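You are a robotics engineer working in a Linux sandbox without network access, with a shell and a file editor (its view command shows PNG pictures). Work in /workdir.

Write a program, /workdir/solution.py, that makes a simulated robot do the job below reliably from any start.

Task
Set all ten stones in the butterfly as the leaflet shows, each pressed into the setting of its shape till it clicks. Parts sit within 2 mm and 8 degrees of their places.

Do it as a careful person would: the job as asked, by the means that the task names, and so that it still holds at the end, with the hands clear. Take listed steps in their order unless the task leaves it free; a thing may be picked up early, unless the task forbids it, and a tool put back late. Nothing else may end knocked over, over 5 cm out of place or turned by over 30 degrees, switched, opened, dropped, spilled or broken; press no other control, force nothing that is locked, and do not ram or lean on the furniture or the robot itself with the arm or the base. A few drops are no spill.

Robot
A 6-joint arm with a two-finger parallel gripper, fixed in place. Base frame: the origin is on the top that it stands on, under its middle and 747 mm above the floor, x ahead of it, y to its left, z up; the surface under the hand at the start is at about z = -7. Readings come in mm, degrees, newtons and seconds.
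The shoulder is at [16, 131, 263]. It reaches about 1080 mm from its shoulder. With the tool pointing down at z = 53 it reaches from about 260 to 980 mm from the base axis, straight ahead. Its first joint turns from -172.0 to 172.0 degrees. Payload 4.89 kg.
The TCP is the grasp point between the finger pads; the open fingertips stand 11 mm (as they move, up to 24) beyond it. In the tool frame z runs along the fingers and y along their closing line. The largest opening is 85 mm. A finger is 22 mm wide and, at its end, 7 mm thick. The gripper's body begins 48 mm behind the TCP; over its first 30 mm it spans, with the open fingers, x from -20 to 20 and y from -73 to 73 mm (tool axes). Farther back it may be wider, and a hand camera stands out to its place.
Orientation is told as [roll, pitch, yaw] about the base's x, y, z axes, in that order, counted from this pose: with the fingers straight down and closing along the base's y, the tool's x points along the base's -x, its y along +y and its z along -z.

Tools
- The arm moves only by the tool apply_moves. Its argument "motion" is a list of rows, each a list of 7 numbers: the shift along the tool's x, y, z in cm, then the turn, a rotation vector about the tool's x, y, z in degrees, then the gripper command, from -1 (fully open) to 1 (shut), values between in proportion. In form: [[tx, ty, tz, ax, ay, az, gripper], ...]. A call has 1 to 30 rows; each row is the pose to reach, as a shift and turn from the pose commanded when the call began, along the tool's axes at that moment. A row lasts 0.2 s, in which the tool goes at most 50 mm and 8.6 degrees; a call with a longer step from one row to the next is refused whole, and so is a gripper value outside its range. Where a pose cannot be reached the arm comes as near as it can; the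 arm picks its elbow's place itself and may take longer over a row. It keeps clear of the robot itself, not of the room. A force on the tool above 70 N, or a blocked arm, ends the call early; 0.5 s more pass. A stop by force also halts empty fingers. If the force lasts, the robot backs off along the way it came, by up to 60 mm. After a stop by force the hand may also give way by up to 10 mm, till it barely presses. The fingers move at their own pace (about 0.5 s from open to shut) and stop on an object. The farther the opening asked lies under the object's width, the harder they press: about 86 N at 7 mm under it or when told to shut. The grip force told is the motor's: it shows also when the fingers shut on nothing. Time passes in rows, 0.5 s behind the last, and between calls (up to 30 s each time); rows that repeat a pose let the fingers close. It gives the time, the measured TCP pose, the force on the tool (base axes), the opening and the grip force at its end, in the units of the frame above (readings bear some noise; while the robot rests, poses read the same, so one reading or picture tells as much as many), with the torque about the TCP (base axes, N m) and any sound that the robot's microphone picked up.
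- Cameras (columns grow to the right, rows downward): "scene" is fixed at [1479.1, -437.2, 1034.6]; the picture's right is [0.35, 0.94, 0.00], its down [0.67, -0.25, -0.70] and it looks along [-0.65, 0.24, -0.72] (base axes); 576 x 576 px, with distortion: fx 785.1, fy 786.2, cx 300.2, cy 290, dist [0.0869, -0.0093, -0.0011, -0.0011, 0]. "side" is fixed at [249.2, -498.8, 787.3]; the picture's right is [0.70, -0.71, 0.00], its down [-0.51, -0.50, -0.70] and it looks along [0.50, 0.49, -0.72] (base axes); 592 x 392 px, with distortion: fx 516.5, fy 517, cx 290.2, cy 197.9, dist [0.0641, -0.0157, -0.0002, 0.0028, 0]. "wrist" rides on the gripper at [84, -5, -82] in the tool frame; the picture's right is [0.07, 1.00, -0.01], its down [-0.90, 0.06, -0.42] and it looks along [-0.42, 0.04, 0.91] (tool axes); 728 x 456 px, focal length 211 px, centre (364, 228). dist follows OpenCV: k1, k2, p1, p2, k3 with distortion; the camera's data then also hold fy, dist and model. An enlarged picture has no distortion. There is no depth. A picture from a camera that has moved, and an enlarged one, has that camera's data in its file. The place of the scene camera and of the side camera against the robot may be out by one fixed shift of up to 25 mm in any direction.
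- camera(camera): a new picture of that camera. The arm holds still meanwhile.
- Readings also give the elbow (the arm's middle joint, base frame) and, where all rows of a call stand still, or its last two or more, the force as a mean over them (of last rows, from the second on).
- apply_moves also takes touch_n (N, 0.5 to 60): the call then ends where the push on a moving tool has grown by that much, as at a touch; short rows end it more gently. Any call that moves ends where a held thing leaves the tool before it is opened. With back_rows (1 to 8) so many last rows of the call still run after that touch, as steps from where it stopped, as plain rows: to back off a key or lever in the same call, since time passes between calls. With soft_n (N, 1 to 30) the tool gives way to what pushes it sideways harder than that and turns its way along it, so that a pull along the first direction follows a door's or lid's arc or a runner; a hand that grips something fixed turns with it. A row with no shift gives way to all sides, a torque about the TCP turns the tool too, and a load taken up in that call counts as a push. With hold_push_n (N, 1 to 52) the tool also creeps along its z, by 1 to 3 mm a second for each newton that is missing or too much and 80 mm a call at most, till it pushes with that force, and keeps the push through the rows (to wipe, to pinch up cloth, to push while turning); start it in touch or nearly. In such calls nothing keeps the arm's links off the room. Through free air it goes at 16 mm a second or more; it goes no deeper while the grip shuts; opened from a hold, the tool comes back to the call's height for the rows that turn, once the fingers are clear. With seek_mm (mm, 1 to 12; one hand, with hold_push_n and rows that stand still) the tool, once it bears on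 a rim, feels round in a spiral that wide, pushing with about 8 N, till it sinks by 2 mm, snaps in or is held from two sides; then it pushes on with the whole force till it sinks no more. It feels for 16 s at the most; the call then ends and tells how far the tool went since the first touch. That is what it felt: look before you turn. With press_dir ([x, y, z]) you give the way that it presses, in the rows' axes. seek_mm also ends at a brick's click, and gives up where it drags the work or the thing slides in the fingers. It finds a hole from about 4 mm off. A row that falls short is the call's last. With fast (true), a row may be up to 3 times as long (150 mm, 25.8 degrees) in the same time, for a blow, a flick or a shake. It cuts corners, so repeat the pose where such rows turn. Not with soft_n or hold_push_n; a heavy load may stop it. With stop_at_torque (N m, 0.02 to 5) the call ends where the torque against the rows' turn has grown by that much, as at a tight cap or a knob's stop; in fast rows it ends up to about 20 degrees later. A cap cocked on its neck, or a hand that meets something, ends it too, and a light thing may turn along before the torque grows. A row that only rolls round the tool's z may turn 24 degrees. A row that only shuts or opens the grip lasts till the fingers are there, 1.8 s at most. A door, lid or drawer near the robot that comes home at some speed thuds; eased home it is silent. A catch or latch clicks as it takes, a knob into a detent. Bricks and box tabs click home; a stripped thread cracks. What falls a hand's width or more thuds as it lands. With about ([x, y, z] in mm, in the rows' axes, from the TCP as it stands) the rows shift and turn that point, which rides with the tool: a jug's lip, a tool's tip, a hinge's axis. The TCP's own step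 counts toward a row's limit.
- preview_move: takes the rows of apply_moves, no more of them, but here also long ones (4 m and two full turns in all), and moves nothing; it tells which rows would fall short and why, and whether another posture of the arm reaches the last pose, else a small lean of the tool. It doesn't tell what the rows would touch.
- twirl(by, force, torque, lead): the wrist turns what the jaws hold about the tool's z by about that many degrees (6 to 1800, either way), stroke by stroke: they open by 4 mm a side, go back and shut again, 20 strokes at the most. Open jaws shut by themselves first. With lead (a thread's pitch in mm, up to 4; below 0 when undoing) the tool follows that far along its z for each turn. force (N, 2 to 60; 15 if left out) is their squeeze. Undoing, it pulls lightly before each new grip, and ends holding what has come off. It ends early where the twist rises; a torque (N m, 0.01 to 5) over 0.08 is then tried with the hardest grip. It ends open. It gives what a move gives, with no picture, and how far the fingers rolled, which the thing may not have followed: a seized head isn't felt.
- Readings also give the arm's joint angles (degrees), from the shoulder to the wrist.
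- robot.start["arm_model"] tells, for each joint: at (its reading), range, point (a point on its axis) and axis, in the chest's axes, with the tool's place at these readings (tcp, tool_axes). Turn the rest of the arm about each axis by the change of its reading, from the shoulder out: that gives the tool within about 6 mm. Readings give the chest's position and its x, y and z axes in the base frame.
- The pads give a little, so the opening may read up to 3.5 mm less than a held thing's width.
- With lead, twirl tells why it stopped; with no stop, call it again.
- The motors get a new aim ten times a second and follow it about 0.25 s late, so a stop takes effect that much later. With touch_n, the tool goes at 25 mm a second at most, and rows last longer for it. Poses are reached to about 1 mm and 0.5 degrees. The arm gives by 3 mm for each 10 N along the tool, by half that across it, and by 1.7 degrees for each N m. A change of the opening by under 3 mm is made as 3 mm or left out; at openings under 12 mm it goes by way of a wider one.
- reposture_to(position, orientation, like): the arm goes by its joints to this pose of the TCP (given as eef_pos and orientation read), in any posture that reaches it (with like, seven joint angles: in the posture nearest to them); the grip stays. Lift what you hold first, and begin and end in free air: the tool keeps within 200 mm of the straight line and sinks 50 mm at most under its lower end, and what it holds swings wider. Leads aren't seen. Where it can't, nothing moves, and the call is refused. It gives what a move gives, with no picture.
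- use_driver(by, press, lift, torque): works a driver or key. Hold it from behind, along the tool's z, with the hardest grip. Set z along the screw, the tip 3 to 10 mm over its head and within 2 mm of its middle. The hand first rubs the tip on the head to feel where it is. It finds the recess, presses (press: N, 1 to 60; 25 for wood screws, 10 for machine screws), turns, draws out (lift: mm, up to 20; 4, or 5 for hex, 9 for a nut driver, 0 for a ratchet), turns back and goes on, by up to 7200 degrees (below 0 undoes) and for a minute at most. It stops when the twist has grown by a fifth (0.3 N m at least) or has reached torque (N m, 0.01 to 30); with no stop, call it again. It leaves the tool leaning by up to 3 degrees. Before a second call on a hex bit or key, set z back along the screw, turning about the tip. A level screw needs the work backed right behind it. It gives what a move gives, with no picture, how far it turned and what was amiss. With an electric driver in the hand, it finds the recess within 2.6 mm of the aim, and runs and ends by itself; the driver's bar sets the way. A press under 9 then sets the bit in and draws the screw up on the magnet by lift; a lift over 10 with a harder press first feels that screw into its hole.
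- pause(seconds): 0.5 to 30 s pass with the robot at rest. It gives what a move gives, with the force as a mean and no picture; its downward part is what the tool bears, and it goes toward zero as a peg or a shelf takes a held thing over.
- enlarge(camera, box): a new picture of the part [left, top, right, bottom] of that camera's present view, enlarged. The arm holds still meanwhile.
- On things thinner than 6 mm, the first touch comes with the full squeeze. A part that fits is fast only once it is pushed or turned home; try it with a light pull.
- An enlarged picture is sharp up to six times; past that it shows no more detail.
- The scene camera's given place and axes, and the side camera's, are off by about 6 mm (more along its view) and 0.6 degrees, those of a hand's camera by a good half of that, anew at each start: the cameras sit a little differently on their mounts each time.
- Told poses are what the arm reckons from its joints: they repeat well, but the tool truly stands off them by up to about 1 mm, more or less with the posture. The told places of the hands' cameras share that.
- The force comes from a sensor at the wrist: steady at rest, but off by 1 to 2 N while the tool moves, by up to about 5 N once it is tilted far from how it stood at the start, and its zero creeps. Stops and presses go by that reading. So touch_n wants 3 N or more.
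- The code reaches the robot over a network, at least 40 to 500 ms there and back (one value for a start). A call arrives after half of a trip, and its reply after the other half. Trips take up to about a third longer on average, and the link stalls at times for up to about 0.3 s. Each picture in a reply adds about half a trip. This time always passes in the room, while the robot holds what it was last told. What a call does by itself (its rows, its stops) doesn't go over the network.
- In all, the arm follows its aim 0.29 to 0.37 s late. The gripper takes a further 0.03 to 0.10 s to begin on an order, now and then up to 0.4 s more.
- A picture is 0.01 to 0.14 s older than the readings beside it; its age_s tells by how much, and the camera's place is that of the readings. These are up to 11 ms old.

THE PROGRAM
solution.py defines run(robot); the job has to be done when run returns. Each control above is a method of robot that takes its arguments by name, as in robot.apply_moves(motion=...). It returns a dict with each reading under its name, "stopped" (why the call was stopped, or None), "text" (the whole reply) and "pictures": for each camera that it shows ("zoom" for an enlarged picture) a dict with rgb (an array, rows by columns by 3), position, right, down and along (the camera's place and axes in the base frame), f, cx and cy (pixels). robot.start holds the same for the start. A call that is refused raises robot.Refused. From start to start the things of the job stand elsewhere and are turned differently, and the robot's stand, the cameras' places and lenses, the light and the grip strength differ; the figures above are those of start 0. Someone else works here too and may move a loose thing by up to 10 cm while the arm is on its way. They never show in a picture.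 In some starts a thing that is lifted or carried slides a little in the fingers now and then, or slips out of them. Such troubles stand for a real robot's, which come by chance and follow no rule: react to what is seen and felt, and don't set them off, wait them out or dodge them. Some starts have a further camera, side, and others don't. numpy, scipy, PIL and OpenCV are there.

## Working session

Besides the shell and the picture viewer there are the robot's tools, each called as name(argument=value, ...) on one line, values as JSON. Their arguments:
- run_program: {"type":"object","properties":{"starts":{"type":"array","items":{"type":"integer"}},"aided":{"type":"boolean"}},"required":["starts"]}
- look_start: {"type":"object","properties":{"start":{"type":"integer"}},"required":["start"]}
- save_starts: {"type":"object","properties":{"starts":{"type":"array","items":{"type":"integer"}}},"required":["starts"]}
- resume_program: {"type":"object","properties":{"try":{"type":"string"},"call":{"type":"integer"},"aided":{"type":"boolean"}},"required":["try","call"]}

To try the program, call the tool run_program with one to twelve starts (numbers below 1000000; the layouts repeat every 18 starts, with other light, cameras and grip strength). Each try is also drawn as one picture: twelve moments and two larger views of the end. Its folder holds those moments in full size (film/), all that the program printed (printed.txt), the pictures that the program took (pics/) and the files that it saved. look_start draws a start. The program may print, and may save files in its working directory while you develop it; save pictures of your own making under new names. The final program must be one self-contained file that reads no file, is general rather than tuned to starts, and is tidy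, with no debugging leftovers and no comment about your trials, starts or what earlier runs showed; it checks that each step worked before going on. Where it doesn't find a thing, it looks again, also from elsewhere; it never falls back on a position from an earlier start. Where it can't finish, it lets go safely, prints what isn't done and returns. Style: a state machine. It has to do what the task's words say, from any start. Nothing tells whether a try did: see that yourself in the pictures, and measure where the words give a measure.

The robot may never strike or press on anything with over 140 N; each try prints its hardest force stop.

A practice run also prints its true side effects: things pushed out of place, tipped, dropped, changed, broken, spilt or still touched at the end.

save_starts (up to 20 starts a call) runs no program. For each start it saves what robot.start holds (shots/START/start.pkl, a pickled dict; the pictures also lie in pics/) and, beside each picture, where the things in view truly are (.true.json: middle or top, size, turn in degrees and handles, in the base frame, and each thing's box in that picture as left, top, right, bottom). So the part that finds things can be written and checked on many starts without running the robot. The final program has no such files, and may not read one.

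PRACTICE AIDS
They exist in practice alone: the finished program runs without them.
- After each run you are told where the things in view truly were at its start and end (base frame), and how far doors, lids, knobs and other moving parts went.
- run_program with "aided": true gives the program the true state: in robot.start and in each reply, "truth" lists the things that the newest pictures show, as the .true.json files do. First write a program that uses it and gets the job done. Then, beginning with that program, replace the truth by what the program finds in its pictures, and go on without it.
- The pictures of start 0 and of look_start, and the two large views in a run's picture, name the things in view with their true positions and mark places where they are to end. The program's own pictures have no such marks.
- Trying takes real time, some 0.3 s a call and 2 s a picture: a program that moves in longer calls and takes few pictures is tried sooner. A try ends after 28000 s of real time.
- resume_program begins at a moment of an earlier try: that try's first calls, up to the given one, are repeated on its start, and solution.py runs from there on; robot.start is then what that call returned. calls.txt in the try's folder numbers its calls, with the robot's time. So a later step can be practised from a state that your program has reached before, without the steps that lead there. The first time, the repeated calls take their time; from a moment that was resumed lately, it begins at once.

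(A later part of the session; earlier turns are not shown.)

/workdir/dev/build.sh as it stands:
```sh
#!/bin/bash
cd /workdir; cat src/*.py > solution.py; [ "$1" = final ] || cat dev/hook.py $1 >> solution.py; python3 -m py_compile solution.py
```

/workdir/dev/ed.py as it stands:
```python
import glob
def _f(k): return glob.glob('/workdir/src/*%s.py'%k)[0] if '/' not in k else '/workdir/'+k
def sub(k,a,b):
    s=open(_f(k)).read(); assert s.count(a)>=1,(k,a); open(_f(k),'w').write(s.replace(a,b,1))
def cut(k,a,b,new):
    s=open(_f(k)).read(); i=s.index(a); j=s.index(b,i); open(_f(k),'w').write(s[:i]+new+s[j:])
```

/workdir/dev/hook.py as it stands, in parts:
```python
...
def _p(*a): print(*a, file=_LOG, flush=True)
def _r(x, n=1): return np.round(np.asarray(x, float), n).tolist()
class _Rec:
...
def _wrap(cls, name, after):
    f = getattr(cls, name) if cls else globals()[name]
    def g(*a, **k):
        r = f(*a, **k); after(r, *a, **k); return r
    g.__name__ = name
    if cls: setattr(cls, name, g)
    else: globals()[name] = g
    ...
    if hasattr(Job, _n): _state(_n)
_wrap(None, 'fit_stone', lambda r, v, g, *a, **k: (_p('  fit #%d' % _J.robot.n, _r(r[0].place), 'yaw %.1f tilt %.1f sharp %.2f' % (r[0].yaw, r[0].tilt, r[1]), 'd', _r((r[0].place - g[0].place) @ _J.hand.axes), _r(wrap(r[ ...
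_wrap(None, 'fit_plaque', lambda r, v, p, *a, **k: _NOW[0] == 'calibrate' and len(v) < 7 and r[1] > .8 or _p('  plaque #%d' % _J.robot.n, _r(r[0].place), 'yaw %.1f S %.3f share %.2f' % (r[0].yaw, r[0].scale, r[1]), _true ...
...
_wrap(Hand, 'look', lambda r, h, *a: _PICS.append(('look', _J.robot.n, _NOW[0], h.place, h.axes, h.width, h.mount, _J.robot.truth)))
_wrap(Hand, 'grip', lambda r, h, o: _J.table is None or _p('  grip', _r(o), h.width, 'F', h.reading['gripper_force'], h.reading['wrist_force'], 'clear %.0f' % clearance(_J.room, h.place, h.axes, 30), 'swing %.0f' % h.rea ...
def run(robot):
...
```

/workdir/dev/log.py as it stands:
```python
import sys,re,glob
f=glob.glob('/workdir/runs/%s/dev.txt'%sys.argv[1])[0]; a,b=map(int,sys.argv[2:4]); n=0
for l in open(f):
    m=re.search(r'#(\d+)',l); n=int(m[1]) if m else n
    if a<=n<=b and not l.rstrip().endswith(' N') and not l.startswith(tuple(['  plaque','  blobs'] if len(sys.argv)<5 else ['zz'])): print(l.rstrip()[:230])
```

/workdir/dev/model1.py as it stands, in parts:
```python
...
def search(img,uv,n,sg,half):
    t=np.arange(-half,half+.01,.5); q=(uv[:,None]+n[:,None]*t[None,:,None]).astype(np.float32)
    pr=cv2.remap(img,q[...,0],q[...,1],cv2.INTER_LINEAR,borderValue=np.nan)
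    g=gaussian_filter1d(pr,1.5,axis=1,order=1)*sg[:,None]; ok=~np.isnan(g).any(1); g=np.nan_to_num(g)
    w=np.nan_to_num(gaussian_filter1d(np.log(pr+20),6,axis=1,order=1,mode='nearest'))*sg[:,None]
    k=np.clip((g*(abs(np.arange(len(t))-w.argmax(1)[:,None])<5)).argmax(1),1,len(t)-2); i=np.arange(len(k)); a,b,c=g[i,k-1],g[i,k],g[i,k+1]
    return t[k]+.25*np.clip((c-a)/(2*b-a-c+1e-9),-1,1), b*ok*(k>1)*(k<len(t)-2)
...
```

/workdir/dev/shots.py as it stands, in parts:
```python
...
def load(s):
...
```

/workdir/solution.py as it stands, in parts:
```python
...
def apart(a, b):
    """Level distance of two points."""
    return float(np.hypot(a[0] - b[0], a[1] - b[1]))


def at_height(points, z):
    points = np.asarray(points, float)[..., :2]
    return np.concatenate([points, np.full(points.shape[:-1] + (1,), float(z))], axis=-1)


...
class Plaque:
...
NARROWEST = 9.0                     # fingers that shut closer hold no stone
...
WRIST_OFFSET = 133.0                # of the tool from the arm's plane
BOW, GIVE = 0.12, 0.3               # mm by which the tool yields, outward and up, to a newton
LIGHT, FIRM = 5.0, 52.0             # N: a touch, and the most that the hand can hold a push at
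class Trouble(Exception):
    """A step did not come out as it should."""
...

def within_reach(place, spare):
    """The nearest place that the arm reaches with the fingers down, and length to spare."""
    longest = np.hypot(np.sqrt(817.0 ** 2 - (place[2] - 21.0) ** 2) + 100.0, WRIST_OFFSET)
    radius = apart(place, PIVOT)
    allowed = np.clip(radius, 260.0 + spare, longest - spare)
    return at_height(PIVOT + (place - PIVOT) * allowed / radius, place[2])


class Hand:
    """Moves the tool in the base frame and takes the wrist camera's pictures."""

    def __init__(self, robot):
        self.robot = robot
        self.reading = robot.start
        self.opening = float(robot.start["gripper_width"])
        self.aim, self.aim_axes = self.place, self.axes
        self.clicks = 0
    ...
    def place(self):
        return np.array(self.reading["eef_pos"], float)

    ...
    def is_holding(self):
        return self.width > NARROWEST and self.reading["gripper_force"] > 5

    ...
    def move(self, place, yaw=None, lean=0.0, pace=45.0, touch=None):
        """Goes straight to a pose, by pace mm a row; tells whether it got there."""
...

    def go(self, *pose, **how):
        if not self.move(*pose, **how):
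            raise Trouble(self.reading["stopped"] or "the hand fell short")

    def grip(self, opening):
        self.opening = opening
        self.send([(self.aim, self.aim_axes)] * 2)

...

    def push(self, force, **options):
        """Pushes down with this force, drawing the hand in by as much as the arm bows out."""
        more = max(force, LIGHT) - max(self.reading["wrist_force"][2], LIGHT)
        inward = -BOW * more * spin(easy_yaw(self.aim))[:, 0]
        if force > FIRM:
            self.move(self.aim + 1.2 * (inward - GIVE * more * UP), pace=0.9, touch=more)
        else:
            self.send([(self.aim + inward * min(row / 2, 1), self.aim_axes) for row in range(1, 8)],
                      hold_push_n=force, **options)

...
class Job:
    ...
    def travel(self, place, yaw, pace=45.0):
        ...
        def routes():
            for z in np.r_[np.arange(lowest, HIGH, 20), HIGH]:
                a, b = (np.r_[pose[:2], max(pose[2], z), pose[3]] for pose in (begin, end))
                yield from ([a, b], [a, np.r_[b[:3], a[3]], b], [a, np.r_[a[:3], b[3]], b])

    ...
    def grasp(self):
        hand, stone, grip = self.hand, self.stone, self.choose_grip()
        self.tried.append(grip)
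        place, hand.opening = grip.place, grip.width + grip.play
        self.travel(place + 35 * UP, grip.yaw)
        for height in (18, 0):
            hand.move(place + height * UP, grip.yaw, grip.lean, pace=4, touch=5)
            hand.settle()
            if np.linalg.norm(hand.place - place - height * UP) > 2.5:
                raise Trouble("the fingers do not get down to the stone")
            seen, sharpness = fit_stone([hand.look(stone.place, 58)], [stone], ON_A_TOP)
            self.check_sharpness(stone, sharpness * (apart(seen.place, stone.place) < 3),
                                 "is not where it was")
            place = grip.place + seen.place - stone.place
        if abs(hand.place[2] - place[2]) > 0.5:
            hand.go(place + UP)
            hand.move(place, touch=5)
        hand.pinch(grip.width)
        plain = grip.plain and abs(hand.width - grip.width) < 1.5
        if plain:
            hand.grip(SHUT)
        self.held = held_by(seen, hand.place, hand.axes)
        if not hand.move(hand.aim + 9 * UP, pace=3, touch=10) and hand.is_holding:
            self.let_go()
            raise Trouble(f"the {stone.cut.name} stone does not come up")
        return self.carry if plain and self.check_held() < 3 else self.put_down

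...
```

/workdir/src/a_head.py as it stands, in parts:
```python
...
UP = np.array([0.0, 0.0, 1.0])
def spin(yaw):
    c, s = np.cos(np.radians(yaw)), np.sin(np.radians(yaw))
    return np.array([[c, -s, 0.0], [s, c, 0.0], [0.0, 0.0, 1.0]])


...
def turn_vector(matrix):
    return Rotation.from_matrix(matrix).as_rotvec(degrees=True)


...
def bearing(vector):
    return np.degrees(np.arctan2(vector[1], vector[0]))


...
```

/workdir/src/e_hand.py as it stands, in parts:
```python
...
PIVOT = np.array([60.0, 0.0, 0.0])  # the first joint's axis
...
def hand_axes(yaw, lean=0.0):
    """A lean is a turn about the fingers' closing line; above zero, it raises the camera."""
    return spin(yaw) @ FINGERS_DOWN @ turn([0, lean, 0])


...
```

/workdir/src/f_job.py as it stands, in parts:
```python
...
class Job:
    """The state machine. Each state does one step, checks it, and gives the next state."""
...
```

```bash
cd /workdir && python3 - <<'E'
exec(open('dev/ed.py').read())
sub('dev/hook.py',"lambda r, v, g, *a, **k: (_p('  fit #%d'","lambda r, v, g, *a, **k: _NOW[0] == 'study' and len(v) == 1 or (_p('  fit #%d'")
sub('dev/log.py',"for l in open(f):","L=open(f).readlines()\nfor l,nx in zip(L,L[1:]+['']):\n    if l.startswith('  fit') and nx.split()[:2]==l.split()[:2]: continue")
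E
head -4 runs/025_start111/dev.txt; head -3 runs/025_start111/calls.txt | cut -c1-600; python3 dev/log.py 025_start112 890 1600 | grep -v "SURVEY\|RECOVER\|LOCATE\|STUDY\|GRASP" | cut -c1-150
```

```text
FIND_PLAQUE #0 t=0 real=0 long [-294.7, 355.8, 279.5] 0.0 85.1
    #1 {} [-294.7, 355.4, 314.9] [0.3, -0.4, -0.3] 85.1 out of reach, approached as far as the arm can: row 2 (row 2: the arm would meet the robot's body; short by 35.0 mm and 0.0 degrees)
  !! find_plaque Trouble('the hand fell short')
RECOVER #1 t=1 real=1 long [-294.7, 355.4, 314.9] 0.0 85.1
1 1.2 s apply_moves
2 2.4 s apply_moves
3 3.6 s apply_moves
  fit #897 [690.1, 138.5, 20.8] yaw 41.9 tilt 1.0 sharp 0.22 d [-1.7, -3.9, -3.9] 95.9 TRUE [690.0, 138.0, 15.0] -138.0 tilt 180
  choose [690.0, 138.6, 39.6] yaw -138 lean 0 width 32.1 play 9.0 plain 0 cost 0.82
  fit #901 [688.5, 139.1, 20.8] yaw 41.5 tilt 0.0 sharp 0.23 d [-0.8, -1.6, 0.0] -0.4 TRUE [690.0, 138.0, 15.0] -138.0 tilt 180
  fit #904 [690.3, 138.4, 20.8] yaw 41.7 tilt 0.0 sharp 0.17 d [0.0, 0.2, -0.0] -0.2 TRUE [690.0, 138.0, 15.0] -138.0 tilt 180
  !! grasp Trouble('the drop stone is not where it was')
  fit #971 [690.8, 138.7, 17.5] yaw 42.7 tilt 0.0 sharp 0.13 d [0.4, -0.1, -0.0] 0.7 TRUE [690.0, 138.0, 15.0] -138.0 tilt 180
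  fit #980 [691.0, 137.8, 11.1] yaw -139.1 tilt 174.5 sharp 0.39 d [2.9, -3.0, 6.1] -73.1 TRUE [690.0, 138.0, 15.0] -138.0 tilt 180
  choose [686.8, 135.5, 36.4] yaw 33 lean -25 width 32.8 play 9.0 plain 0 cost 9.63
  fit #984 [692.6, 140.4, 11.1] yaw -143.6 tilt 174.5 sharp 0.27 d [-2.5, 1.3, 1.1] -4.5 TRUE [690.0, 138.0, 15.0] -138.0 tilt 180
  !! grasp Trouble('the drop stone is not where it was')
  fit #1051 [690.9, 138.5, 17.5] yaw 42.7 tilt 0.0 sharp 0.19 d [0.4, -0.6, -0.0] 0.7 TRUE [690.0, 138.0, 15.0] -138.0 tilt 180
  fit #1060 [690.5, 138.6, 12.2] yaw -137.9 tilt 178.6 sharp 0.44 d [4.7, 0.9, 4.9] 96.1 TRUE [690.0, 138.0, 15.0] -138.0 tilt 180
  choose [694.7, 139.3, 36.7] yaw -164 lean -25 width 30.0 play 9.0 plain 0 cost 10.30
  fit #1065 [690.6, 138.8, 12.2] yaw -136.7 tilt 178.6 sharp 0.24 d [0.2, -0.2, -0.1] 1.1 TRUE [690.0, 138.0, 15.0] -138.0 tilt 180
  fit #1068 [690.8, 139.0, 12.2] yaw -137.2 tilt 178.6 sharp 0.32 d [0.4, -0.3, -0.2] 0.6 TRUE [690.0, 138.0, 15.0] -138.0 tilt 180
  grip 28.5 29.7 F 2.9 [-1.0, -2.9, 4.0] clear 45 swing 168
  grip 25.3 29.7 F 33.2 [-0.4, -2.5, 4.1] clear 45 swing 168
PUT_DOWN #1073 t=1394 real=1194 drop [695.1, 139.8, 45.1] -163.8 29.7
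    #1080 {'touch_n': 4} [655.0, 49.7, 27.4] [-0.2, 0.5, -1.7] 29.7 stopped in row 7: the force on the tool changed by as much as was asked; the comma
  grip 35.7 36.4 F 0.0 [-0.3, 1.1, -2.5] clear 19 swing 42
  fit #1086 [650.4, 72.4, 17.5] yaw 82.3 tilt 0.0 sharp 0.07 d [1.3, 0.6, 0.0] 0.3 TRUE [651.0, 71.0, 13.0] 5.0 tilt 90
  fit #1095 [650.6, 73.7, 13.8] yaw 4.8 tilt 89.8 sharp 0.41 d [0.4, 0.1, -0.3] -1.2 TRUE [651.0, 71.0, 13.0] 5.0 tilt 90
  choose [651.4, 69.3, 30.8] yaw -86 lean 0 width 29.6 play 9.0 plain 0 cost 2.08
  fit #1099 [650.8, 73.6, 13.8] yaw 5.5 tilt 89.8 sharp 0.64 d [-0.1, 0.2, -0.0] 0.7 TRUE [651.0, 71.0, 13.0] 5.0 tilt 90
  fit #1102 [650.6, 73.9, 13.8] yaw 5.4 tilt 89.8 sharp 0.53 d [0.1, 0.1, -0.0] 0.6 TRUE [651.0, 71.0, 13.0] 5.0 tilt 90
  grip 28.1 28.0 F 0.0 [-1.3, 0.7, 1.7] clear 25 swing 79
  grip 24.9 27.3 F 17.3 [-0.9, 0.7, 3.9] clear 26 swing 79
PUT_DOWN #1105 t=1447 real=1242 drop [651.7, 69.0, 39.8] -85.6 25.2
    #1107 {} [653.8, 60.9, 53.7] [-1.0, 0.3, -0.2] 23.4 stopped in row 1: the held thing left the tool; the commanded pose is now the measured one
  !! put_down Trouble('stopped in row 1: the held thing left the tool; the commanded pose is now the measured one')
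  fit #1173 [657.8, 74.5, 17.5] yaw 121.1 tilt 0.0 sharp 0.13 d [0.0, 0.9, -0.0] 1.1 TRUE [657.0, 75.0, 13.0] -50.0 tilt 136
  fit #1182 [657.4, 77.2, 11.6] yaw -52.2 tilt 138.2 sharp 0.49 d [-0.4, 0.4, 2.7] -70.2 TRUE [657.0, 75.0, 13.0] -50.0 tilt 136
  choose [652.5, 81.8, 33.5] yaw -56 lean -25 width 33.3 play 9.0 plain 0 cost 7.88
  fit #1186 [656.9, 78.2, 11.6] yaw -54.0 tilt 138.2 sharp 0.31 d [1.0, 0.1, -0.5] -1.9 TRUE [657.0, 75.0, 13.0] -50.0 tilt 136
  fit #1189 [657.2, 77.7, 11.6] yaw -55.3 tilt 138.2 sharp 0.34 d [0.4, 0.1, -0.2] -3.1 TRUE [657.0, 75.0, 13.0] -50.0 tilt 136
  grip 31.8 31.5 F 0.4 [-0.8, 0.5, 1.8] clear 19 swing 57
  grip 28.6 28.7 F 9.6 [-0.3, 1.8, 4.9] clear 20 swing 57
PUT_DOWN #1192 t=1556 real=1333 drop [651.8, 83.0, 42.1] -56.2 29.7
    #1198 {'touch_n': 4} [653.4, 52.9, 38.0] [-0.2, 0.8, -2.7] 29.7 stopped in row 6: the force on the tool changed by as much as was asked; the comma
  !! put_down Trouble('the stone has left the fingers')
  fit #1265 [652.1, 70.6, 17.5] yaw -114.2 tilt 0.0 sharp 0.25 d [-0.3, -0.1, 0.0] -0.2 TRUE [652.0, 71.0, 13.0] 66.0 tilt 180
  fit #1274 [651.8, 70.6, 10.1] yaw 65.8 tilt 177.7 sharp 0.63 d [-4.0, -0.8, 6.6] -96.2 TRUE [652.0, 71.0, 13.0] 66.0 tilt 180
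  choose [649.3, 64.6, 34.4] yaw 66 lean -25 width 32.1 play 9.0 plain 0 cost 9.06
  fit #1278 [652.0, 70.4, 10.1] yaw 67.8 tilt 177.7 sharp 0.29 d [0.1, -0.2, -0.0] 2.0 TRUE [652.0, 71.0, 13.0] 66.0 tilt 180
  fit #1281 [652.1, 70.5, 10.1] yaw 69.0 tilt 177.7 sharp 0.44 d [-0.0, -0.4, 0.0] 3.2 TRUE [652.0, 71.0, 13.0] 66.0 tilt 180
  grip 30.6 31.8 F 4.1 [0.2, 1.5, -0.2] clear 21 swing -82
  grip 27.4 31.8 F 40.0 [0.2, 1.6, -0.1] clear 21 swing -82
PUT_DOWN #1284 t=1675 real=1422 drop [649.7, 64.3, 42.9] 65.7 31.8
    #1291 {'touch_n': 4} [653.8, 51.7, 27.1] [0.1, 0.4, -1.5] 31.8 stopped in row 7: the force on the tool changed by as much as was asked; the comman
  grip 37.8 37.4 F 0.0 [0.4, 0.2, -2.2] clear 13 swing 42
  fit #1297 [648.1, 68.4, 17.5] yaw 70.2 tilt 0.0 sharp 0.13 d [0.3, 1.0, 0.0] -9.8 TRUE [648.0, 68.0, 13.0] 3.0 tilt 90
  fit #1306 [648.1, 70.5, 13.9] yaw 3.3 tilt 89.9 sharp 0.41 d [0.3, -0.1, -0.4] 3.3 TRUE [648.0, 68.0, 13.0] 3.0 tilt 90
  choose [648.8, 66.0, 30.8] yaw -72 lean 0 width 31.0 play 9.0 plain 0 cost 2.33
  fit #1310 [648.2, 70.3, 13.9] yaw 3.6 tilt 89.9 sharp 0.70 d [-0.2, 0.1, -0.0] 0.3 TRUE [648.0, 68.0, 13.0] 3.0 tilt 90
  fit #1313 [648.1, 70.9, 13.9] yaw 4.3 tilt 89.9 sharp 0.64 d [0.3, 0.1, 0.0] 1.0 TRUE [648.0, 68.0, 13.0] 3.0 tilt 90
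  grip 29.5 30.1 F 0.1 [-0.3, 0.7, -0.1] clear 9 swing 65
  grip 26.3 27.3 F 2.9 [-1.2, -0.1, 7.9] clear 10 swing 65
  grip 23.1 27.3 F 26.6 [-2.2, 0.9, 7.7] clear 10 swing 65
    #1317 {'touch_n': 10} [650.2, 66.0, 37.3] [-0.4, 1.2, 5.8] 24.5 stopped in row 4: the force on the tool changed by as much as was asked; the comma
  grip 30.5 30.4 F 0.1 [-0.6, 0.4, 0.3] clear 12 swing 65
  !! grasp Trouble('the drop stone does not come up')
  fit #1385 [648.6, 66.5, 17.5] yaw 82.4 tilt 0.0 sharp 0.12 d [0.3, 0.5, 0.0] -9.6 TRUE [649.0, 66.0, 13.0] 13.0 tilt 90
  fit #1394 [648.2, 68.7, 13.6] yaw 13.0 tilt 90.2 sharp 0.40 d [0.3, -0.2, -0.4] 1.0 TRUE [649.0, 66.0, 13.0] 13.0 tilt 90
  choose [649.6, 57.5, 30.5] yaw -92 lean 0 width 30.9 play 9.0 plain 0 cost 2.69
  fit #1398 [648.2, 68.7, 13.6] yaw 13.5 tilt 90.2 sharp 0.68 d [-0.1, -0.0, -0.0] 0.5 TRUE [649.0, 66.0, 13.0] 13.0 tilt 90
  fit #1401 [648.4, 68.8, 13.6] yaw 13.3 tilt 90.2 sharp 0.71 d [0.0, 0.2, 0.0] 0.4 TRUE [649.0, 66.0, 13.0] 13.0 tilt 90
  grip 29.4 29.0 F 0.9 [-0.6, 1.1, 2.8] clear 14 swing 84
  grip 26.2 28.7 F 21.3 [-1.1, 0.8, 5.0] clear 15 swing 84
    #1404 {'touch_n': 10} [649.8, 57.2, 39.4] [0.1, 0.2, 0.2] 25.9 stopped in row 3: the held thing left the tool; the commanded pose is now the measu
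PUT_DOWN #1404 t=1834 real=1562 drop [649.8, 57.2, 39.4] -91.8 25.9
    #1410 {'touch_n': 4} [656.1, 54.8, 40.4] [0.9, 1.0, -1.4] 26.2 stopped in row 6: the force on the tool changed by as much as was asked; the comman
  !! put_down Trouble('the stone has left the fingers')
  fit #1477 [648.5, 66.9, 17.5] yaw 55.1 tilt 0.0 sharp 0.12 d [-1.4, 1.4, 0.0] -22.9 TRUE [648.0, 68.0, 13.0] -1.0 tilt 90
  fit #1486 [648.1, 70.9, 13.7] yaw -1.0 tilt 90.0 sharp 0.45 d [0.4, 0.1, -0.5] -1.0 TRUE [648.0, 68.0, 13.0] -1.0 tilt 90
  choose [648.5, 66.3, 30.7] yaw -106 lean 0 width 31.0 play 9.0 plain 0 cost 2.34
  fit #1490 [648.0, 70.7, 13.7] yaw -0.7 tilt 90.0 sharp 0.70 d [-0.1, 0.0, 0.0] 0.3 TRUE [648.0, 68.0, 13.0] -1.0 tilt 90
  fit #1493 [648.1, 70.9, 13.7] yaw -0.7 tilt 90.0 sharp 0.72 d [0.0, -0.0, 0.0] 0.3 TRUE [648.0, 68.0, 13.0] -1.0 tilt 90
  grip 29.5 30.1 F 0.3 [0.2, 1.3, 0.9] clear 15 swing 99
  grip 26.3 27.6 F 4.0 [-1.7, 1.0, 6.5] clear 16 swing 99
  grip 23.1 27.6 F 33.6 [-2.8, 1.3, 6.8] clear 16 swing 99
    #1497 {'touch_n': 10} [648.8, 66.0, 38.0] [0.3, 0.6, 0.7] 23.4 stopped in row 4: the force on the tool changed by as much as was asked; the comman
PUT_DOWN #1497 t=1950 real=1657 drop [648.8, 66.0, 38.0] -106.0 23.4
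    #1503 {'touch_n': 4} [656.5, 56.8, 44.9] [0.3, 0.3, -1.1] 23.4 stopped in row 5: the force on the tool changed by as much as was asked; the comman
  !! put_down Trouble('the stone has left the fingers')
  fit #1570 [646.7, 72.2, 17.5] yaw 63.1 tilt 0.0 sharp 0.09 d [1.0, 1.6, -0.0] 1.1 TRUE [646.0, 70.0, 13.0] -16.0 tilt 90
  fit #1579 [647.0, 73.2, 13.9] yaw -16.5 tilt 90.2 sharp 0.35 d [0.3, -0.1, -0.3] 1.5 TRUE [646.0, 70.0, 13.0] -16.0 tilt 90
  choose [646.3, 68.7, 30.9] yaw -121 lean 0 width 31.0 play 9.0 plain 0 cost 2.34
  fit #1583 [646.9, 73.3, 13.9] yaw -16.1 tilt 90.2 sharp 0.66 d [0.0, -0.1, 0.0] 0.5 TRUE [646.0, 70.0, 13.0] -16.0 tilt 90
  fit #1586 [647.1, 73.3, 13.9] yaw -16.3 tilt 90.2 sharp 0.67 d [0.2, 0.1, 0.0] 0.2 TRUE [646.0, 70.0, 13.0] -16.0 tilt 90
  grip 29.5 30.1 F 0.0 [0.0, 1.0, 0.6] clear 22 swing 115
  grip 26.3 26.9 F 2.5 [-1.8, 1.6, 8.3] clear 24 swing 115
  grip 23.1 26.9 F 27.2 [0.0, 1.7, 8.3] clear 23 swing 115
    #1590 {'touch_n': 10} [646.4, 69.0, 39.6] [-0.7, 0.4, -0.2] 24.5 stopped in row 4: the held thing left the tool; the commanded pose is now the mea
  grip 30.5 30.4 F 0.1 [-0.5, 0.2, -0.2] clear 25 swing 115
  !! grasp Trouble('the drop stone does not come up')
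END real=1763
```

save_starts(starts=[111])

```text
shots/111: start.pkl, pics/000_scene.true.json, pics/000_wrist.true.json, pics/000_side.true.json
```

```bash
cd /workdir && python3 - <<'E'
import pickle,glob,json,numpy as np
for s in sorted(int(f.split('/')[1]) for f in glob.glob('shots/*/start.pkl')):
    d=pickle.load(open(f'shots/{s}/start.pkl','rb')); j=d['joint angles']
    if s%18==3 or s<3 or abs(j[0])>45 or abs(j[5]-90)>5 or j[3]<0: print(s,d['eef_pos'],d['orientation'],j,d['elbow'])
d=pickle.load(open('shots/111/start.pkl','rb')); print(d['arm_model'])
E
```

```text
0 [498.4, 289.1, 327.1] [0.0, 0.0, 0.0] [18.6, 4.6, 0.0, 102.9, 107.5, 90.0, 18.6] [90.0, 17.1, 687.0]
1 [591.1, 13.8, 285.7] [0.0, 0.0, 0.0] [-13.1, 7.4, 0.0, 106.1, 113.6, 90.0, -13.1] [114.9, -5.9, 684.0]
2 [421.7, 346.2, 290.9] [0.0, 0.1, 0.0] [28.2, 3.0, 0.0, 110.1, 113.1, 90.0, 28.2] [75.9, 17.0, 686.9]
3 [-250.7, 469.4, 248.2] [-0.1, 0.0, 0.0] [109.7, 13.8, 0.0, 104.4, 118.1, 90.0, 109.7] [19.1, 93.0, 675.9]
8 [453.9, -289.6, 323.1] [0.0, 0.0, 0.0] [-52.2, -0.3, 0.0, 108.6, 108.3, 90.0, -52.2] [64.0, 6.1, 688.0]
11 [324.0, -299.1, 278.3] [0.0, 0.1, 0.0] [-68.1, -11.1, 0.0, 125.2, 114.0, 90.1, -68.1] [36.0, 78.7, 679.8]
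13 [404.0, -198.9, 243.7] [-0.2, -0.1, 0.1] [-49.7, -8.9, 0.0, 129.1, 120.5, 90.1, -49.8] [22.8, 54.1, 683.1]
21 [-295.9, 475.7, 330.9] [0.1, -0.1, 0.1] [113.8, 13.7, 0.0, 91.6, 105.4, 90.1, 113.7] [13.0, 88.9, 676.0]
29 [394.7, -233.4, 303.5] [0.0, 0.1, 0.0] [-54.0, -11.2, 0.0, 121.2, 109.9, 90.1, -54.0] [17.0, 71.0, 680.1]
35 [448.7, -220.0, 276.4] [0.0, 0.0, 0.0] [-47.0, -3.7, 0.0, 119.2, 115.4, 90.0, -47.0] [46.1, 25.1, 686.8]
36 [360.9, -324.5, 241.7] [0.0, 0.0, 0.0] [-64.8, -1.8, 0.0, 123.2, 121.4, 90.0, -64.9] [61.0, 15.0, 688.0]
39 [-38.0, 443.5, 307.8] [-0.2, -0.1, 0.3] [85.4, -4.4, 0.0, 114.8, 110.2, 90.1, 85.0] [49.9, -32.0, 687.1]
47 [330.2, -318.2, 238.1] [0.0, 0.0, 0.0] [-68.4, -5.1, 0.0, 126.9, 121.8, 90.0, -68.4] [52.8, 38.0, 685.9]
51 [515.0, -328.9, 314.5] [0.0, 0.0, 0.0] [-49.7, 10.0, 0.0, 98.6, 108.6, 90.0, -49.7] [113.1, -52.0, 682.0]
57 [410.7, 425.5, 328.9] [0.0, 0.0, 0.1] [36.4, 8.0, 0.0, 98.7, 106.7, 90.0, 36.4] [104.1, 41.1, 684.0]
60 [441.1, -366.6, 344.6] [0.0, 0.0, 0.0] [-58.5, 4.4, 0.0, 100.4, 104.8, 90.0, -58.5] [83.0, -24.2, 687.1]
66 [404.8, -262.6, 318.1] [0.0, 0.0, 0.0] [-55.3, -8.1, 0.0, 116.5, 108.4, 90.0, -55.3] [31.9, 53.1, 684.1]
75 [-206.3, 390.8, 259.2] [0.0, 0.0, 0.0] [107.8, 1.2, 0.0, 117.2, 118.4, 90.0, 107.8] [51.0, 6.0, 688.1]
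111 [-294.7, 355.8, 279.5] [0.0, 0.0, 0.0] [119.4, 3.9, 0.0, 111.1, 115.0, 90.0, 119.4] [39.8, 22.0, 687.1]
{'at': [119.44, 3.87, 0.0, 111.07, 114.95, 90.0, 119.42], 'range': [[-170.0, 170.0], [-95.0, 112.0], [0.0, 0.0], [2.0, 164.0], [-66.0, 273.0], [-170.0, 170.0], [-175.0, 175.0]], 'point': [[60.0, 0.0, 0.0], [-60.2, -67.8, 0.0], [-60.2, -67.8, 0.0], [39.8, 21.6, 424.1], [-134.9, 331.1, 258.7], [-245.5, 268.7, 258.7], [-294.7, 355.8, 158.7]], 'axis': [[0.0, 0.0, 1.0], [-0.8709, -0.4915, 0.0], [0.0, 0.0, 0.0], [-0.8709, -0.4915, 0.0], [0.8709, 0.4915, 0.0], [0.4915, -0.8709, -0.0001], [0.0, 0.0001, -1.0]], 'slides': [False, False, False, False, False, False, False], 'tcp': [-294.7, 355.8, 16.7], 'tool_axes': [[-1.0, -0.0003, 0.0], [-0.0003, 1.0, 0.0001], [0.0, 0.0001, -1.0]]}
```

View /workdir/shots/111/pics/000_scene.png

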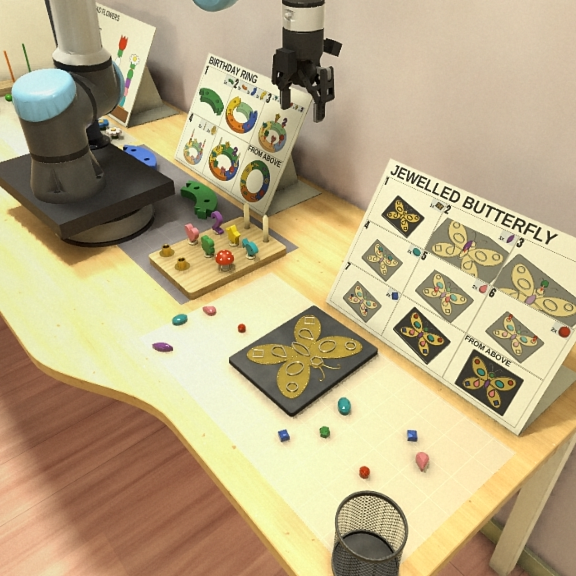

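```bash
cd /workdir && cat > dev/x_prev.py <<'E'

def _prev(self):
    hand = self.hand
    def ask(poses):
        rows = [[*((p - hand.aim) @ hand.aim_axes / 10).tolist(), *turn_vector(hand.aim_axes.T @ hand_axes(y)).tolist(), -1] for p, y in poses]
        return self.robot.preview_move(motion=rows)['text']
    for dz in (30, 40, 50, 60, 70, 100, 150):
        _p(dz, ask([(hand.aim + dz * UP, 0)])[:260].replace('\n', ' '))
    for d in ((30, 0), (-30, 0), (0, 30), (0, -30), (100, 100), (250, 150)):
        _p(d, ask([(hand.aim + [*d, 0], 0), (hand.aim + [*d, 70], 0)])[:200].replace('\n', ' '))
    for y in (-40, -20, -10, 10, 20, 40, 80, 120):
        _p(y, ask([(hand.aim, y), (hand.aim + 70 * UP, y)])[:200].replace('\n', ' '))
Job.run = _prev
E
dev/build.sh dev/x_prev.py
```

```text
(no output)
```

run_program(starts=[111], aided=true)

```text
start 111: the program ran to its end; ended at 7 s after 21 calls; force stops 0; side effects: none; picture: runs/027_start111/film.png
truly, at the start (base frame, mm): butterfly plaque middle [-17.0, 646.0, 1.0], turned -1.0 degrees; long stone middle [148.0, 457.0, -2.0], turned 36.0 degrees; hexagon stone middle [73.0, 779.0, -2.0], turned -124.0 degrees; oval stone middle [14.0, 766.0, -2.0], turned 46.0 degrees; oval stone middle [83.0, 418.0, -2.0], turned 170.0 degrees; drop stone middle [8.0, 910.0, -2.0], turned -54.0 degrees; drop stone middle [28.0, 435.0, -2.0], turned -154.0 degrees; round stone middle [82.0, 864.0, -2.0], turned 15.0 degrees; round stone middle [15.0, 516.0, -2.0], turned -137.0 degrees; square stone middle [122.0, 741.0, -2.0], turned 22.0 degrees; square stone middle [-18.0, 873.0, -2.0], turned 86.0 degrees; candle middle [-196.0, 350.0, 36.0], turned 86.0 degrees; candle middle [-201.0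, 281.0, 36.0], turned 86.0 degrees; star figure middle [-137.0, 311.0, 27.0], turned 86.0 degrees; fish figure middle [-133.0, 372.0, 22.0], turned 86.0 degrees; number two middle [-141.0, 251.0, 29.0], turned 86.0 degrees
truly, at the end (base frame, mm): butterfly plaque middle [-17.0, 646.0, 1.0], turned -1.0 degrees; long stone middle [148.0, 457.0, -2.0], turned 36.0 degrees; hexagon stone middle [73.0, 779.0, -2.0], turned -124.0 degrees; oval stone middle [14.0, 766.0, -2.0], turned 46.0 degrees; oval stone middle [83.0, 418.0, -2.0], turned 170.0 degrees; drop stone middle [8.0, 910.0, -2.0], turned -54.0 degrees; drop stone middle [28.0, 435.0, -2.0], turned -154.0 degrees; round stone middle [82.0, 864.0, -2.0], turned 15.0 degrees; round stone middle [15.0, 516.0, -2.0], turned -137.0 degrees; square stone middle [122.0, 741.0, -2.0], turned 22.0 degrees; square stone middle [-18.0, 873.0, -2.0], turned 86.0 degrees; candle middle [-196.0, 350.0, 36.0], turned 86.0 degrees; candle middle [-201.0, 281.0, 36.0], turned 86.0 degrees; star figure middle [-137.0, 311.0, 27.0], turned 86.0 degrees; fish figure middle [-133.0, 372.0, 22.0], turned 86.0 degrees; number two middle [-141.0, 251.0, 29.0], turned 86.0 degrees
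```

```bash
cd /workdir && cat $(ls -d runs/*_start111 | tail -1)/dev.txt
```

```text
30 every row is in reach
40 would fall short: row 1 (row 1: the arm would meet the robot's body; short by 5.0 mm and 0.0 degrees; no clear posture reaches the last pose from here; it does with the tool turned by [-15.0, 0.0, 0.0] degrees about the base axes)
50 would fall short: row 1 (row 1: the arm would meet the robot's body; short by 15.0 mm and 0.0 degrees; no clear posture reaches the last pose from here; it does with the tool turned by [-15.0, 0.0, 0.0] degrees about the base axes)
60 would fall short: row 1 (row 1: the arm would meet the robot's body; short by 25.0 mm and 0.0 degrees; another posture of the arm reaches the last pose)
70 would fall short: row 1 (row 1: the arm would meet the robot's body; short by 35.0 mm and 0.0 degrees; another posture of the arm reaches the last pose)
100 would fall short: row 1 (row 1: the arm would meet the robot's body; short by 65.0 mm and 0.0 degrees; another posture of the arm reaches the last pose)
150 would fall short: row 1 (row 1: the arm would meet the robot's body; short by 115.0 mm and 0.0 degrees; another posture of the arm reaches the last pose)
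(30, 0) would fall short: row 2 (row 2: the arm would meet the robot's body; short by 63.0 mm and 0.0 degrees; another posture of the arm reaches the last pose)
(-30, 0) would fall short: row 2 (row 2: the arm would meet the robot's body; short by 20.0 mm and 0.0 degrees; another posture of the arm reaches the last pose)
(0, 30) every row is in reach
(0, -30) would fall short: row 1, 2 (row 1: the arm would meet the robot's body; short by 15.0 mm and 0.0 degrees; another posture of the arm reaches the last pose)
(100, 100) every row is in reach
(250, 150) every row is in reach
-40 would fall short: row 2 (row 2: the arm would meet the robot's body; short by 35.0 mm and 0.0 degrees; another posture of the arm reaches the last pose)
-20 would fall short: row 2 (row 2: the arm would meet the robot's body; short by 35.0 mm and 0.0 degrees; another posture of the arm reaches the last pose)
-10 would fall short: row 2 (row 2: the arm would meet the robot's body; short by 35.0 mm and 0.0 degrees; another posture of the arm reaches the last pose)
10 would fall short: row 2 (row 2: the arm would meet the robot's body; short by 35.0 mm and 0.0 degrees; another posture of the arm reaches the last pose)
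20 would fall short: row 2 (row 2: the arm would meet the robot's body; short by 35.0 mm and 0.0 degrees; another posture of the arm reaches the last pose)
40 would fall short: row 2 (row 2: the arm would meet the robot's body; short by 35.0 mm and 0.0 degrees; another posture of the arm reaches the last pose)
80 would fall short: row 2 (row 2: the arm would meet the robot's body; short by 35.0 mm and 0.0 degrees; another posture of the arm reaches the last pose)
120 would fall short: row 2 (row 2: the arm would meet the robot's body; short by 35.0 mm and 0.0 degrees; another posture of the arm reaches the last pose)
END real=4
```

```bash
cd /workdir && cat > dev/x_prev.py <<'E'

def _prev(self):
    import re
    hand = self.hand
    def ask(poses):
        rows = [[*((p - hand.aim) @ hand.aim_axes / 10).tolist(), *turn_vector(hand.aim_axes.T @ hand_axes(y)).tolist(), -1] for p, y in poses]
        return self.robot.preview_move(motion=rows)['text']
    b0 = bearing(hand.aim - PIVOT)
    for z in (350, 200, 40):
        out = []
        for b in range(160, -61, -10):
            P = [(PIVOT + spin(a) @ [640, 0, 280], a - b0) for a in np.linspace(b0, b, 12)]
            P += [(PIVOT + spin(b) @ [r, 0, z], b - b0 + 90) for r in (640, 240)]
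            t = ask(P); m = re.search(r'short by (\S+)', t)
            out.append('%d:%s' % (b, '%.0f%s' % (240 + float(m[1]), '' if 'row 14' in t and 'body' in t else t[17:70]) if m else '-'))
        _p(z, ' '.join(out))
Job.run = _prev
E
dev/build.sh dev/x_prev.py
```

```text
(no output)
```

resume_program(try="027_start111", call=1, aided=true)

```text
start 111: the program crashed; ended at 0 s after 0 calls; force stops 0; side effects: none; picture: runs/028_start111/film.png
truly, at the start (base frame, mm): butterfly plaque middle [-17.0, 646.0, 1.0], turned -1.0 degrees; long stone middle [148.0, 457.0, -2.0], turned 36.0 degrees; hexagon stone middle [73.0, 779.0, -2.0], turned -124.0 degrees; oval stone middle [14.0, 766.0, -2.0], turned 46.0 degrees; oval stone middle [83.0, 418.0, -2.0], turned 170.0 degrees; drop stone middle [8.0, 910.0, -2.0], turned -54.0 degrees; drop stone middle [28.0, 435.0, -2.0], turned -154.0 degrees; round stone middle [82.0, 864.0, -2.0], turned 15.0 degrees; round stone middle [15.0, 516.0, -2.0], turned -137.0 degrees; square stone middle [122.0, 741.0, -2.0], turned 22.0 degrees; square stone middle [-18.0, 873.0, -2.0], turned 86.0 degrees; candle middle [-196.0, 350.0, 36.0], turned 86.0 degrees; candle middle [-201.0, 281.0, 36.0], turned 86.0 degrees; star figure middle [-137.0, 311.0, 27.0], turned 86.0 degrees; fish figure middle [-133.0, 372.0, 22.0], turned 86.0 degrees; number two middle [-141.0, 251.0, 29.0], turned 86.0 degrees
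truly, at the end (base frame, mm): butterfly plaque middle [-17.0, 646.0, 1.0], turned -1.0 degrees; long stone middle [148.0, 457.0, -2.0], turned 36.0 degrees; hexagon stone middle [73.0, 779.0, -2.0], turned -124.0 degrees; oval stone middle [14.0, 766.0, -2.0], turned 46.0 degrees; oval stone middle [83.0, 418.0, -2.0], turned 170.0 degrees; drop stone middle [8.0, 910.0, -2.0], turned -54.0 degrees; drop stone middle [28.0, 435.0, -2.0], turned -154.0 degrees; round stone middle [82.0, 864.0, -2.0], turned 15.0 degrees; round stone middle [15.0, 516.0, -2.0], turned -137.0 degrees; square stone middle [122.0, 741.0, -2.0], turned 22.0 degrees; square stone middle [-18.0, 873.0, -2.0], turned 86.0 degrees; candle middle [-196.0, 350.0, 36.0], turned 86.0 degrees; candle middle [-201.0, 281.0, 36.0], turned 86.0 degrees; star figure middle [-137.0, 311.0, 27.0], turned 86.0 degrees; fish figure middle [-133.0, 372.0, 22.0], turned 86.0 degrees; number two middle [-141.0, 251.0, 29.0], turned 86.0 degrees
Traceback (most recent call last):
  File "solution.py", line 1528, in run
    _T0 = _tm.time(); _J = Job(_Rec(robot))
                           ~~~^^^^^^^^^^^^^
  File "solution.py", line 932, in __init__
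    self.robot, self.hand = robot, Hand(robot)
                                   ~~~~^^^^^^^
  File "solution.py", line 734, in __init__
    self.lens = View(robot.start["pictures"]["wrist"])
                     ~~~~~~~~~~~~~~~~~~~~~~~^^^^^^^^^
KeyError: 'wrist'
```

```bash
cd /workdir && cat $(ls -d runs/*_start111* | tail -1)/dev.txt
```

```text
(no output)
```

```bash
cd /workdir && python3 - <<'E'
exec(open('dev/ed.py').read())
sub('dev/hook.py',"    _T0 = _tm.time(); _J = Job(_Rec(robot))\n","""    _T0 = _tm.time(); rec = _Rec(robot)
    if 'scene' not in robot.start.get('pictures', {}):
        rec.start = dict(robot.pause(seconds=0.5)); rec.start['pictures'] = {c: robot.camera(camera=c)['pictures'][c] for c in ('scene', 'wrist')}
    _J = Job(rec)
""")
E
dev/build.sh dev/x_prev.py
```

```text
(no output)
```

run_program(starts=[111], aided=true)

```text
start 111: the program ran to its end; ended at 22 s after 69 calls; force stops 0; side effects: none; picture: runs/029_start111/film.png
truly, at the start (base frame, mm): butterfly plaque middle [-17.0, 646.0, 1.0], turned -1.0 degrees; long stone middle [148.0, 457.0, -2.0], turned 36.0 degrees; hexagon stone middle [73.0, 779.0, -2.0], turned -124.0 degrees; oval stone middle [14.0, 766.0, -2.0], turned 46.0 degrees; oval stone middle [83.0, 418.0, -2.0], turned 170.0 degrees; drop stone middle [8.0, 910.0, -2.0], turned -54.0 degrees; drop stone middle [28.0, 435.0, -2.0], turned -154.0 degrees; round stone middle [82.0, 864.0, -2.0], turned 15.0 degrees; round stone middle [15.0, 516.0, -2.0], turned -137.0 degrees; square stone middle [122.0, 741.0, -2.0], turned 22.0 degrees; square stone middle [-18.0, 873.0, -2.0], turned 86.0 degrees; candle middle [-196.0, 350.0, 36.0], turned 86.0 degrees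; candle middle [-201.0, 281.0, 36.0], turned 86.0 degrees; star figure middle [-137.0, 311.0, 27.0], turned 86.0 degrees; fish figure middle [-133.0, 372.0, 22.0], turned 86.0 degrees; number two middle [-141.0, 251.0, 29.0], turned 86.0 degrees
truly, at the end (base frame, mm): butterfly plaque middle [-17.0, 646.0, 1.0], turned -1.0 degrees; long stone middle [148.0, 457.0, -2.0], turned 36.0 degrees; hexagon stone middle [73.0, 779.0, -2.0], turned -124.0 degrees; oval stone middle [14.0, 766.0, -2.0], turned 46.0 degrees; oval stone middle [83.0, 418.0, -2.0], turned 170.0 degrees; drop stone middle [8.0, 910.0, -2.0], turned -54.0 degrees; drop stone middle [28.0, 435.0, -2.0], turned -154.0 degrees; round stone middle [82.0, 864.0, -2.0], turned 15.0 degrees; round stone middle [15.0, 516.0, -2.0], turned -137.0 degrees; square stone middle [122.0, 741.0, -2.0], turned 22.0 degrees; square stone middle [-18.0, 873.0, -2.0], turned 86.0 degrees; candle middle [-196.0, 350.0, 36.0], turned 86.0 degrees; candle middle [-201.0, 281.0, 36.0], turned 86.0 degrees; star figure middle [-137.0, 311.0, 27.0], turned 86.0 degrees; fish figure middle [-133.0, 372.0, 22.0], turned 86.0 degrees; number two middle [-141.0, 251.0, 29.0], turned 86.0 degrees
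```

```bash
cd /workdir && cat $(ls -d runs/*_start111* | tail -1)/dev.txt
```

```text
350 160:260 row 3, 4, 5, 6, 7, 8, 9, 10, 11, 12, 13, 14 (row 3:  150:255 row 4, 5, 6, 7, 8, 9, 10, 11, 12, 13, 14 (row 4: the 140:246 row 8, 9, 10, 11, 12, 13, 14 (row 8: the arm would m 130:498 120:466 110:437 100:415 90:391 80:392 70:387 60:371 50:- 40:- 30:- 20:- 10:- 0:- -10:- -20:- -30:- -40:- -50:273 row 12, 13 (row 12: joint 6 at its end (1 is at the  -60:275 row 12, 13 (row 12: joint 6 at its end (1 is at the 
200 160:260 row 3, 4, 5, 6, 7, 8, 9, 10, 11, 12, 13, 14 (row 3:  150:255 row 4, 5, 6, 7, 8, 9, 10, 11, 12, 13, 14 (row 4: the 140:246 row 8, 9, 10, 11, 12, 13, 14 (row 8: the arm would m 130:417 120:387 110:361 100:343 90:326 80:328 70:321 60:- 50:- 40:- 30:- 20:- 10:- 0:- -10:- -20:- -30:- -40:- -50:273 row 12, 13 (row 12: joint 6 at its end (1 is at the  -60:275 row 12, 13 (row 12: joint 6 at its end (1 is at the 
40 160:260 row 3, 4, 5, 6, 7, 8, 9, 10, 11, 12, 13, 14 (row 3:  150:255 row 4, 5, 6, 7, 8, 9, 10, 11, 12, 13, 14 (row 4: the 140:246 row 8, 9, 10, 11, 12, 13, 14 (row 8: the arm would m 130:282 120:282 110:282 100:282 90:281 80:282 70:282 60:282 50:282 40:282 30:282 20:282 10:282 0:281 -10:282 -20:282 -30:282 -40:282 -50:273 row 12, 13, 14 (row 12: joint 6 at its end (1 is at  -60:275 row 12, 13, 14 (row 12: joint 6 at its end (1 is at 
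END real=19
```

```bash
cd /workdir && python3 - <<'E'
import glob,json,numpy as np
B={}
for s in sorted(int(f.split('/')[1]) for f in glob.glob('shots/*/start.pkl')):
    T=json.load(open(f'shots/{s}/pics/000_scene.true.json')); T=T if isinstance(T,list) else T.get('things') or T.get('truth')
    P=np.array([t['centre'] for t in T if 'stone' in t['name']]); p=[t['centre'] for t in T if 'plaque' in t['name']]
    if not len(P) or not p: continue
    b=np.degrees(np.arctan2(P[:,1],P[:,0]-60)); r=np.hypot(P[:,1],P[:,0]-60)
    B.setdefault(s%18,[]).append((np.degrees(np.arctan2(p[0][1],p[0][0]-60)),np.hypot(p[0][1],p[0][0]-60),b.min(),b.max(),r.min(),r.max()))
for k,v in B.items(): v=np.array(v); print(k,'plaque b %d..%d r %d..%d'%(v[:,0].min(),v[:,0].max(),v[:,1].min(),v[:,1].max()),'stones b %d..%d r %d..%d'%(v[:,2].min(),v[:,3].max(),v[:,4].min(),v[:,5].max()))
E
```

```text
0 plaque b -1..-1 r 667..667 stones b -17..14 r 381..901
1 plaque b 6..6 r 585..585 stones b -22..18 r 328..780
2 plaque b 17..17 r 627..627 stones b -1..19 r 413..874
3 plaque b 96..96 r 650..650 stones b 79..95 r 418..911
4 plaque b 13..13 r 622..622 stones b -6..40 r 355..865
5 plaque b -2..-2 r 629..629 stones b -20..16 r 407..906
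6 plaque b 7..7 r 614..614 stones b -15..27 r 354..884
7 plaque b 13..13 r 606..607 stones b -8..31 r 298..816
8 plaque b 9..9 r 597..597 stones b -12..12 r 383..836
9 plaque b 13..13 r 588..588 stones b -19..16 r 324..881
10 plaque b 11..11 r 556..557 stones b -25..8 r 298..845
11 plaque b 0..0 r 654..654 stones b -17..9 r 456..869
12 plaque b 8..8 r 564..564 stones b -14..28 r 372..814
13 plaque b -1..-1 r 638..638 stones b -15..20 r 374..861
14 plaque b 12..12 r 583..583 stones b -12..30 r 348..821
15 plaque b 11..11 r 534..534 stones b -13..26 r 288..873
16 plaque b -10..-10 r 479..479 stones b -31..11 r 342..880
17 plaque b 3..3 r 601..601 stones b -18..6 r 371..898
```

```bash
cd /workdir && python3 - <<'E'
exec(open('dev/ed.py').read())
cut('hand','def within_reach(','class Hand','''def within_reach(place, spare):
    """The nearest place that the arm reaches with the fingers down, and length to spare.

    Swung to its left, the arm cannot lean back without meeting the robot's body.
    """
    swing = min(bearing(place - PIVOT), 128.0)
    shortest = 284.0 + max(place[2] - 40, 0) * np.interp(swing, (40, 55, 90, 130),
                                                         (0, 0.3, 0.37, 0.73))
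    longest = np.hypot(np.sqrt(817.0 ** 2 - (place[2] - 21.0) ** 2) + 100.0, WRIST_OFFSET)
    radius = np.clip(apart(place, PIVOT), shortest + spare, longest - spare)
    return PIVOT + spin(swing) @ [radius, 0, place[2]]


''')
cut('hand','    def go(','    def grip(','''    def go(self, *pose, **how):
        """As move, where falling short would matter."""
        if not self.move(*pose, **how):
            if self.reading["stopped"] or min(pose[0][2], self.aim[2]) < FREE_AIR:
                raise Trouble(self.reading["stopped"] or "the hand fell short")

''')
sub('hand','''BOW, GIVE =''','''FREE_AIR = 310.0                    # over all that stands on the bench
BOW, GIVE =''')
sub('job','''                a, b = (np.r_[pose[:2], max(pose[2], z), pose[3]] for pose in (begin, end))
''','''                a, b = (np.r_[within_reach(at_height(pose, max(pose[2], z)), 0), pose[3]]
                        for pose in (begin, end))
''')
sub('hand','''    def push(''','''    def pick(self):
        """Lifts what is pinched, little by little, with the fingers following if it turns."""
        for _ in range(8):
            if self.reading["gripper_force"] < 25 and self.opening > NARROWEST + 3.2:
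                self.grip(self.opening - 3.2)
            self.move(self.aim + 2 * UP)
            if np.linalg.norm(self.reading["wrist_force"]) > 15:
                return False
        return self.is_holding

    def push(''')
sub('hand','self.reading["gripper_force"] > 5','self.reading["gripper_force"] > 6')
sub('job','''        if not hand.move(hand.aim + 9 * UP, pace=3, touch=10) and hand.is_holding:
''','''        if not (hand.move(hand.aim + 9 * UP, pace=3, touch=10) if plain else hand.pick()):
''')
sub('dev/hook.py',"_wrap(Hand, 'grip'","_wrap(Hand, 'pick', lambda r, h: _p('  pick', r, h.width, h.reading['gripper_force'], _r(h.place)))\n_wrap(Hand, 'grip'")
E
cat > dev/resume.py <<'E'
# usage: resume.py run done [count]  -> builds solution.py that goes on from a survey
import sys,pickle,os,re,numpy as np
d=pickle.load(open('/workdir/runs/%s/dev.pkl'%sys.argv[1],'rb')); k=int(sys.argv[2]); cnt=int(sys.argv[3]) if len(sys.argv)>3 else 1
mount=[r for r in d['pics'] if r[0]=='look'][-1][6]
open('/tmp/x_res.py','w').write('''

def _resume(self):
    self.plaque = Plaque(np.array(%r), %r, %r); self.table = %r; self.light = np.array(%r); self.hand.mount = np.array(%r)
    self.done, self.todo = self.todo[:%d], self.todo[%d:%d]
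    return self.recover
Job.find_plaque = _resume
Job.inspect = lambda self: None
'''%(d['plaque'][0].tolist(),float(d['plaque'][1]),float(d['plaque'][2]),float(d['table']),d['light'].tolist(),mount.tolist(),k,k,k+cnt))
os.system('/workdir/dev/build.sh /tmp/x_res.py')
E
python3 dev/resume.py 025_start112 5; sed -n '1080,1086p' runs/025_start112/calls.txt
```

```text
1080 1407.1 s apply_moves
1081 1408.4 s apply_moves
1082 1409.7 s apply_moves
1083 1412.2 s apply_moves
1084 1414.3 s apply_moves
1085 1415.4 s pause
1086 1415.5 s enlarge
```

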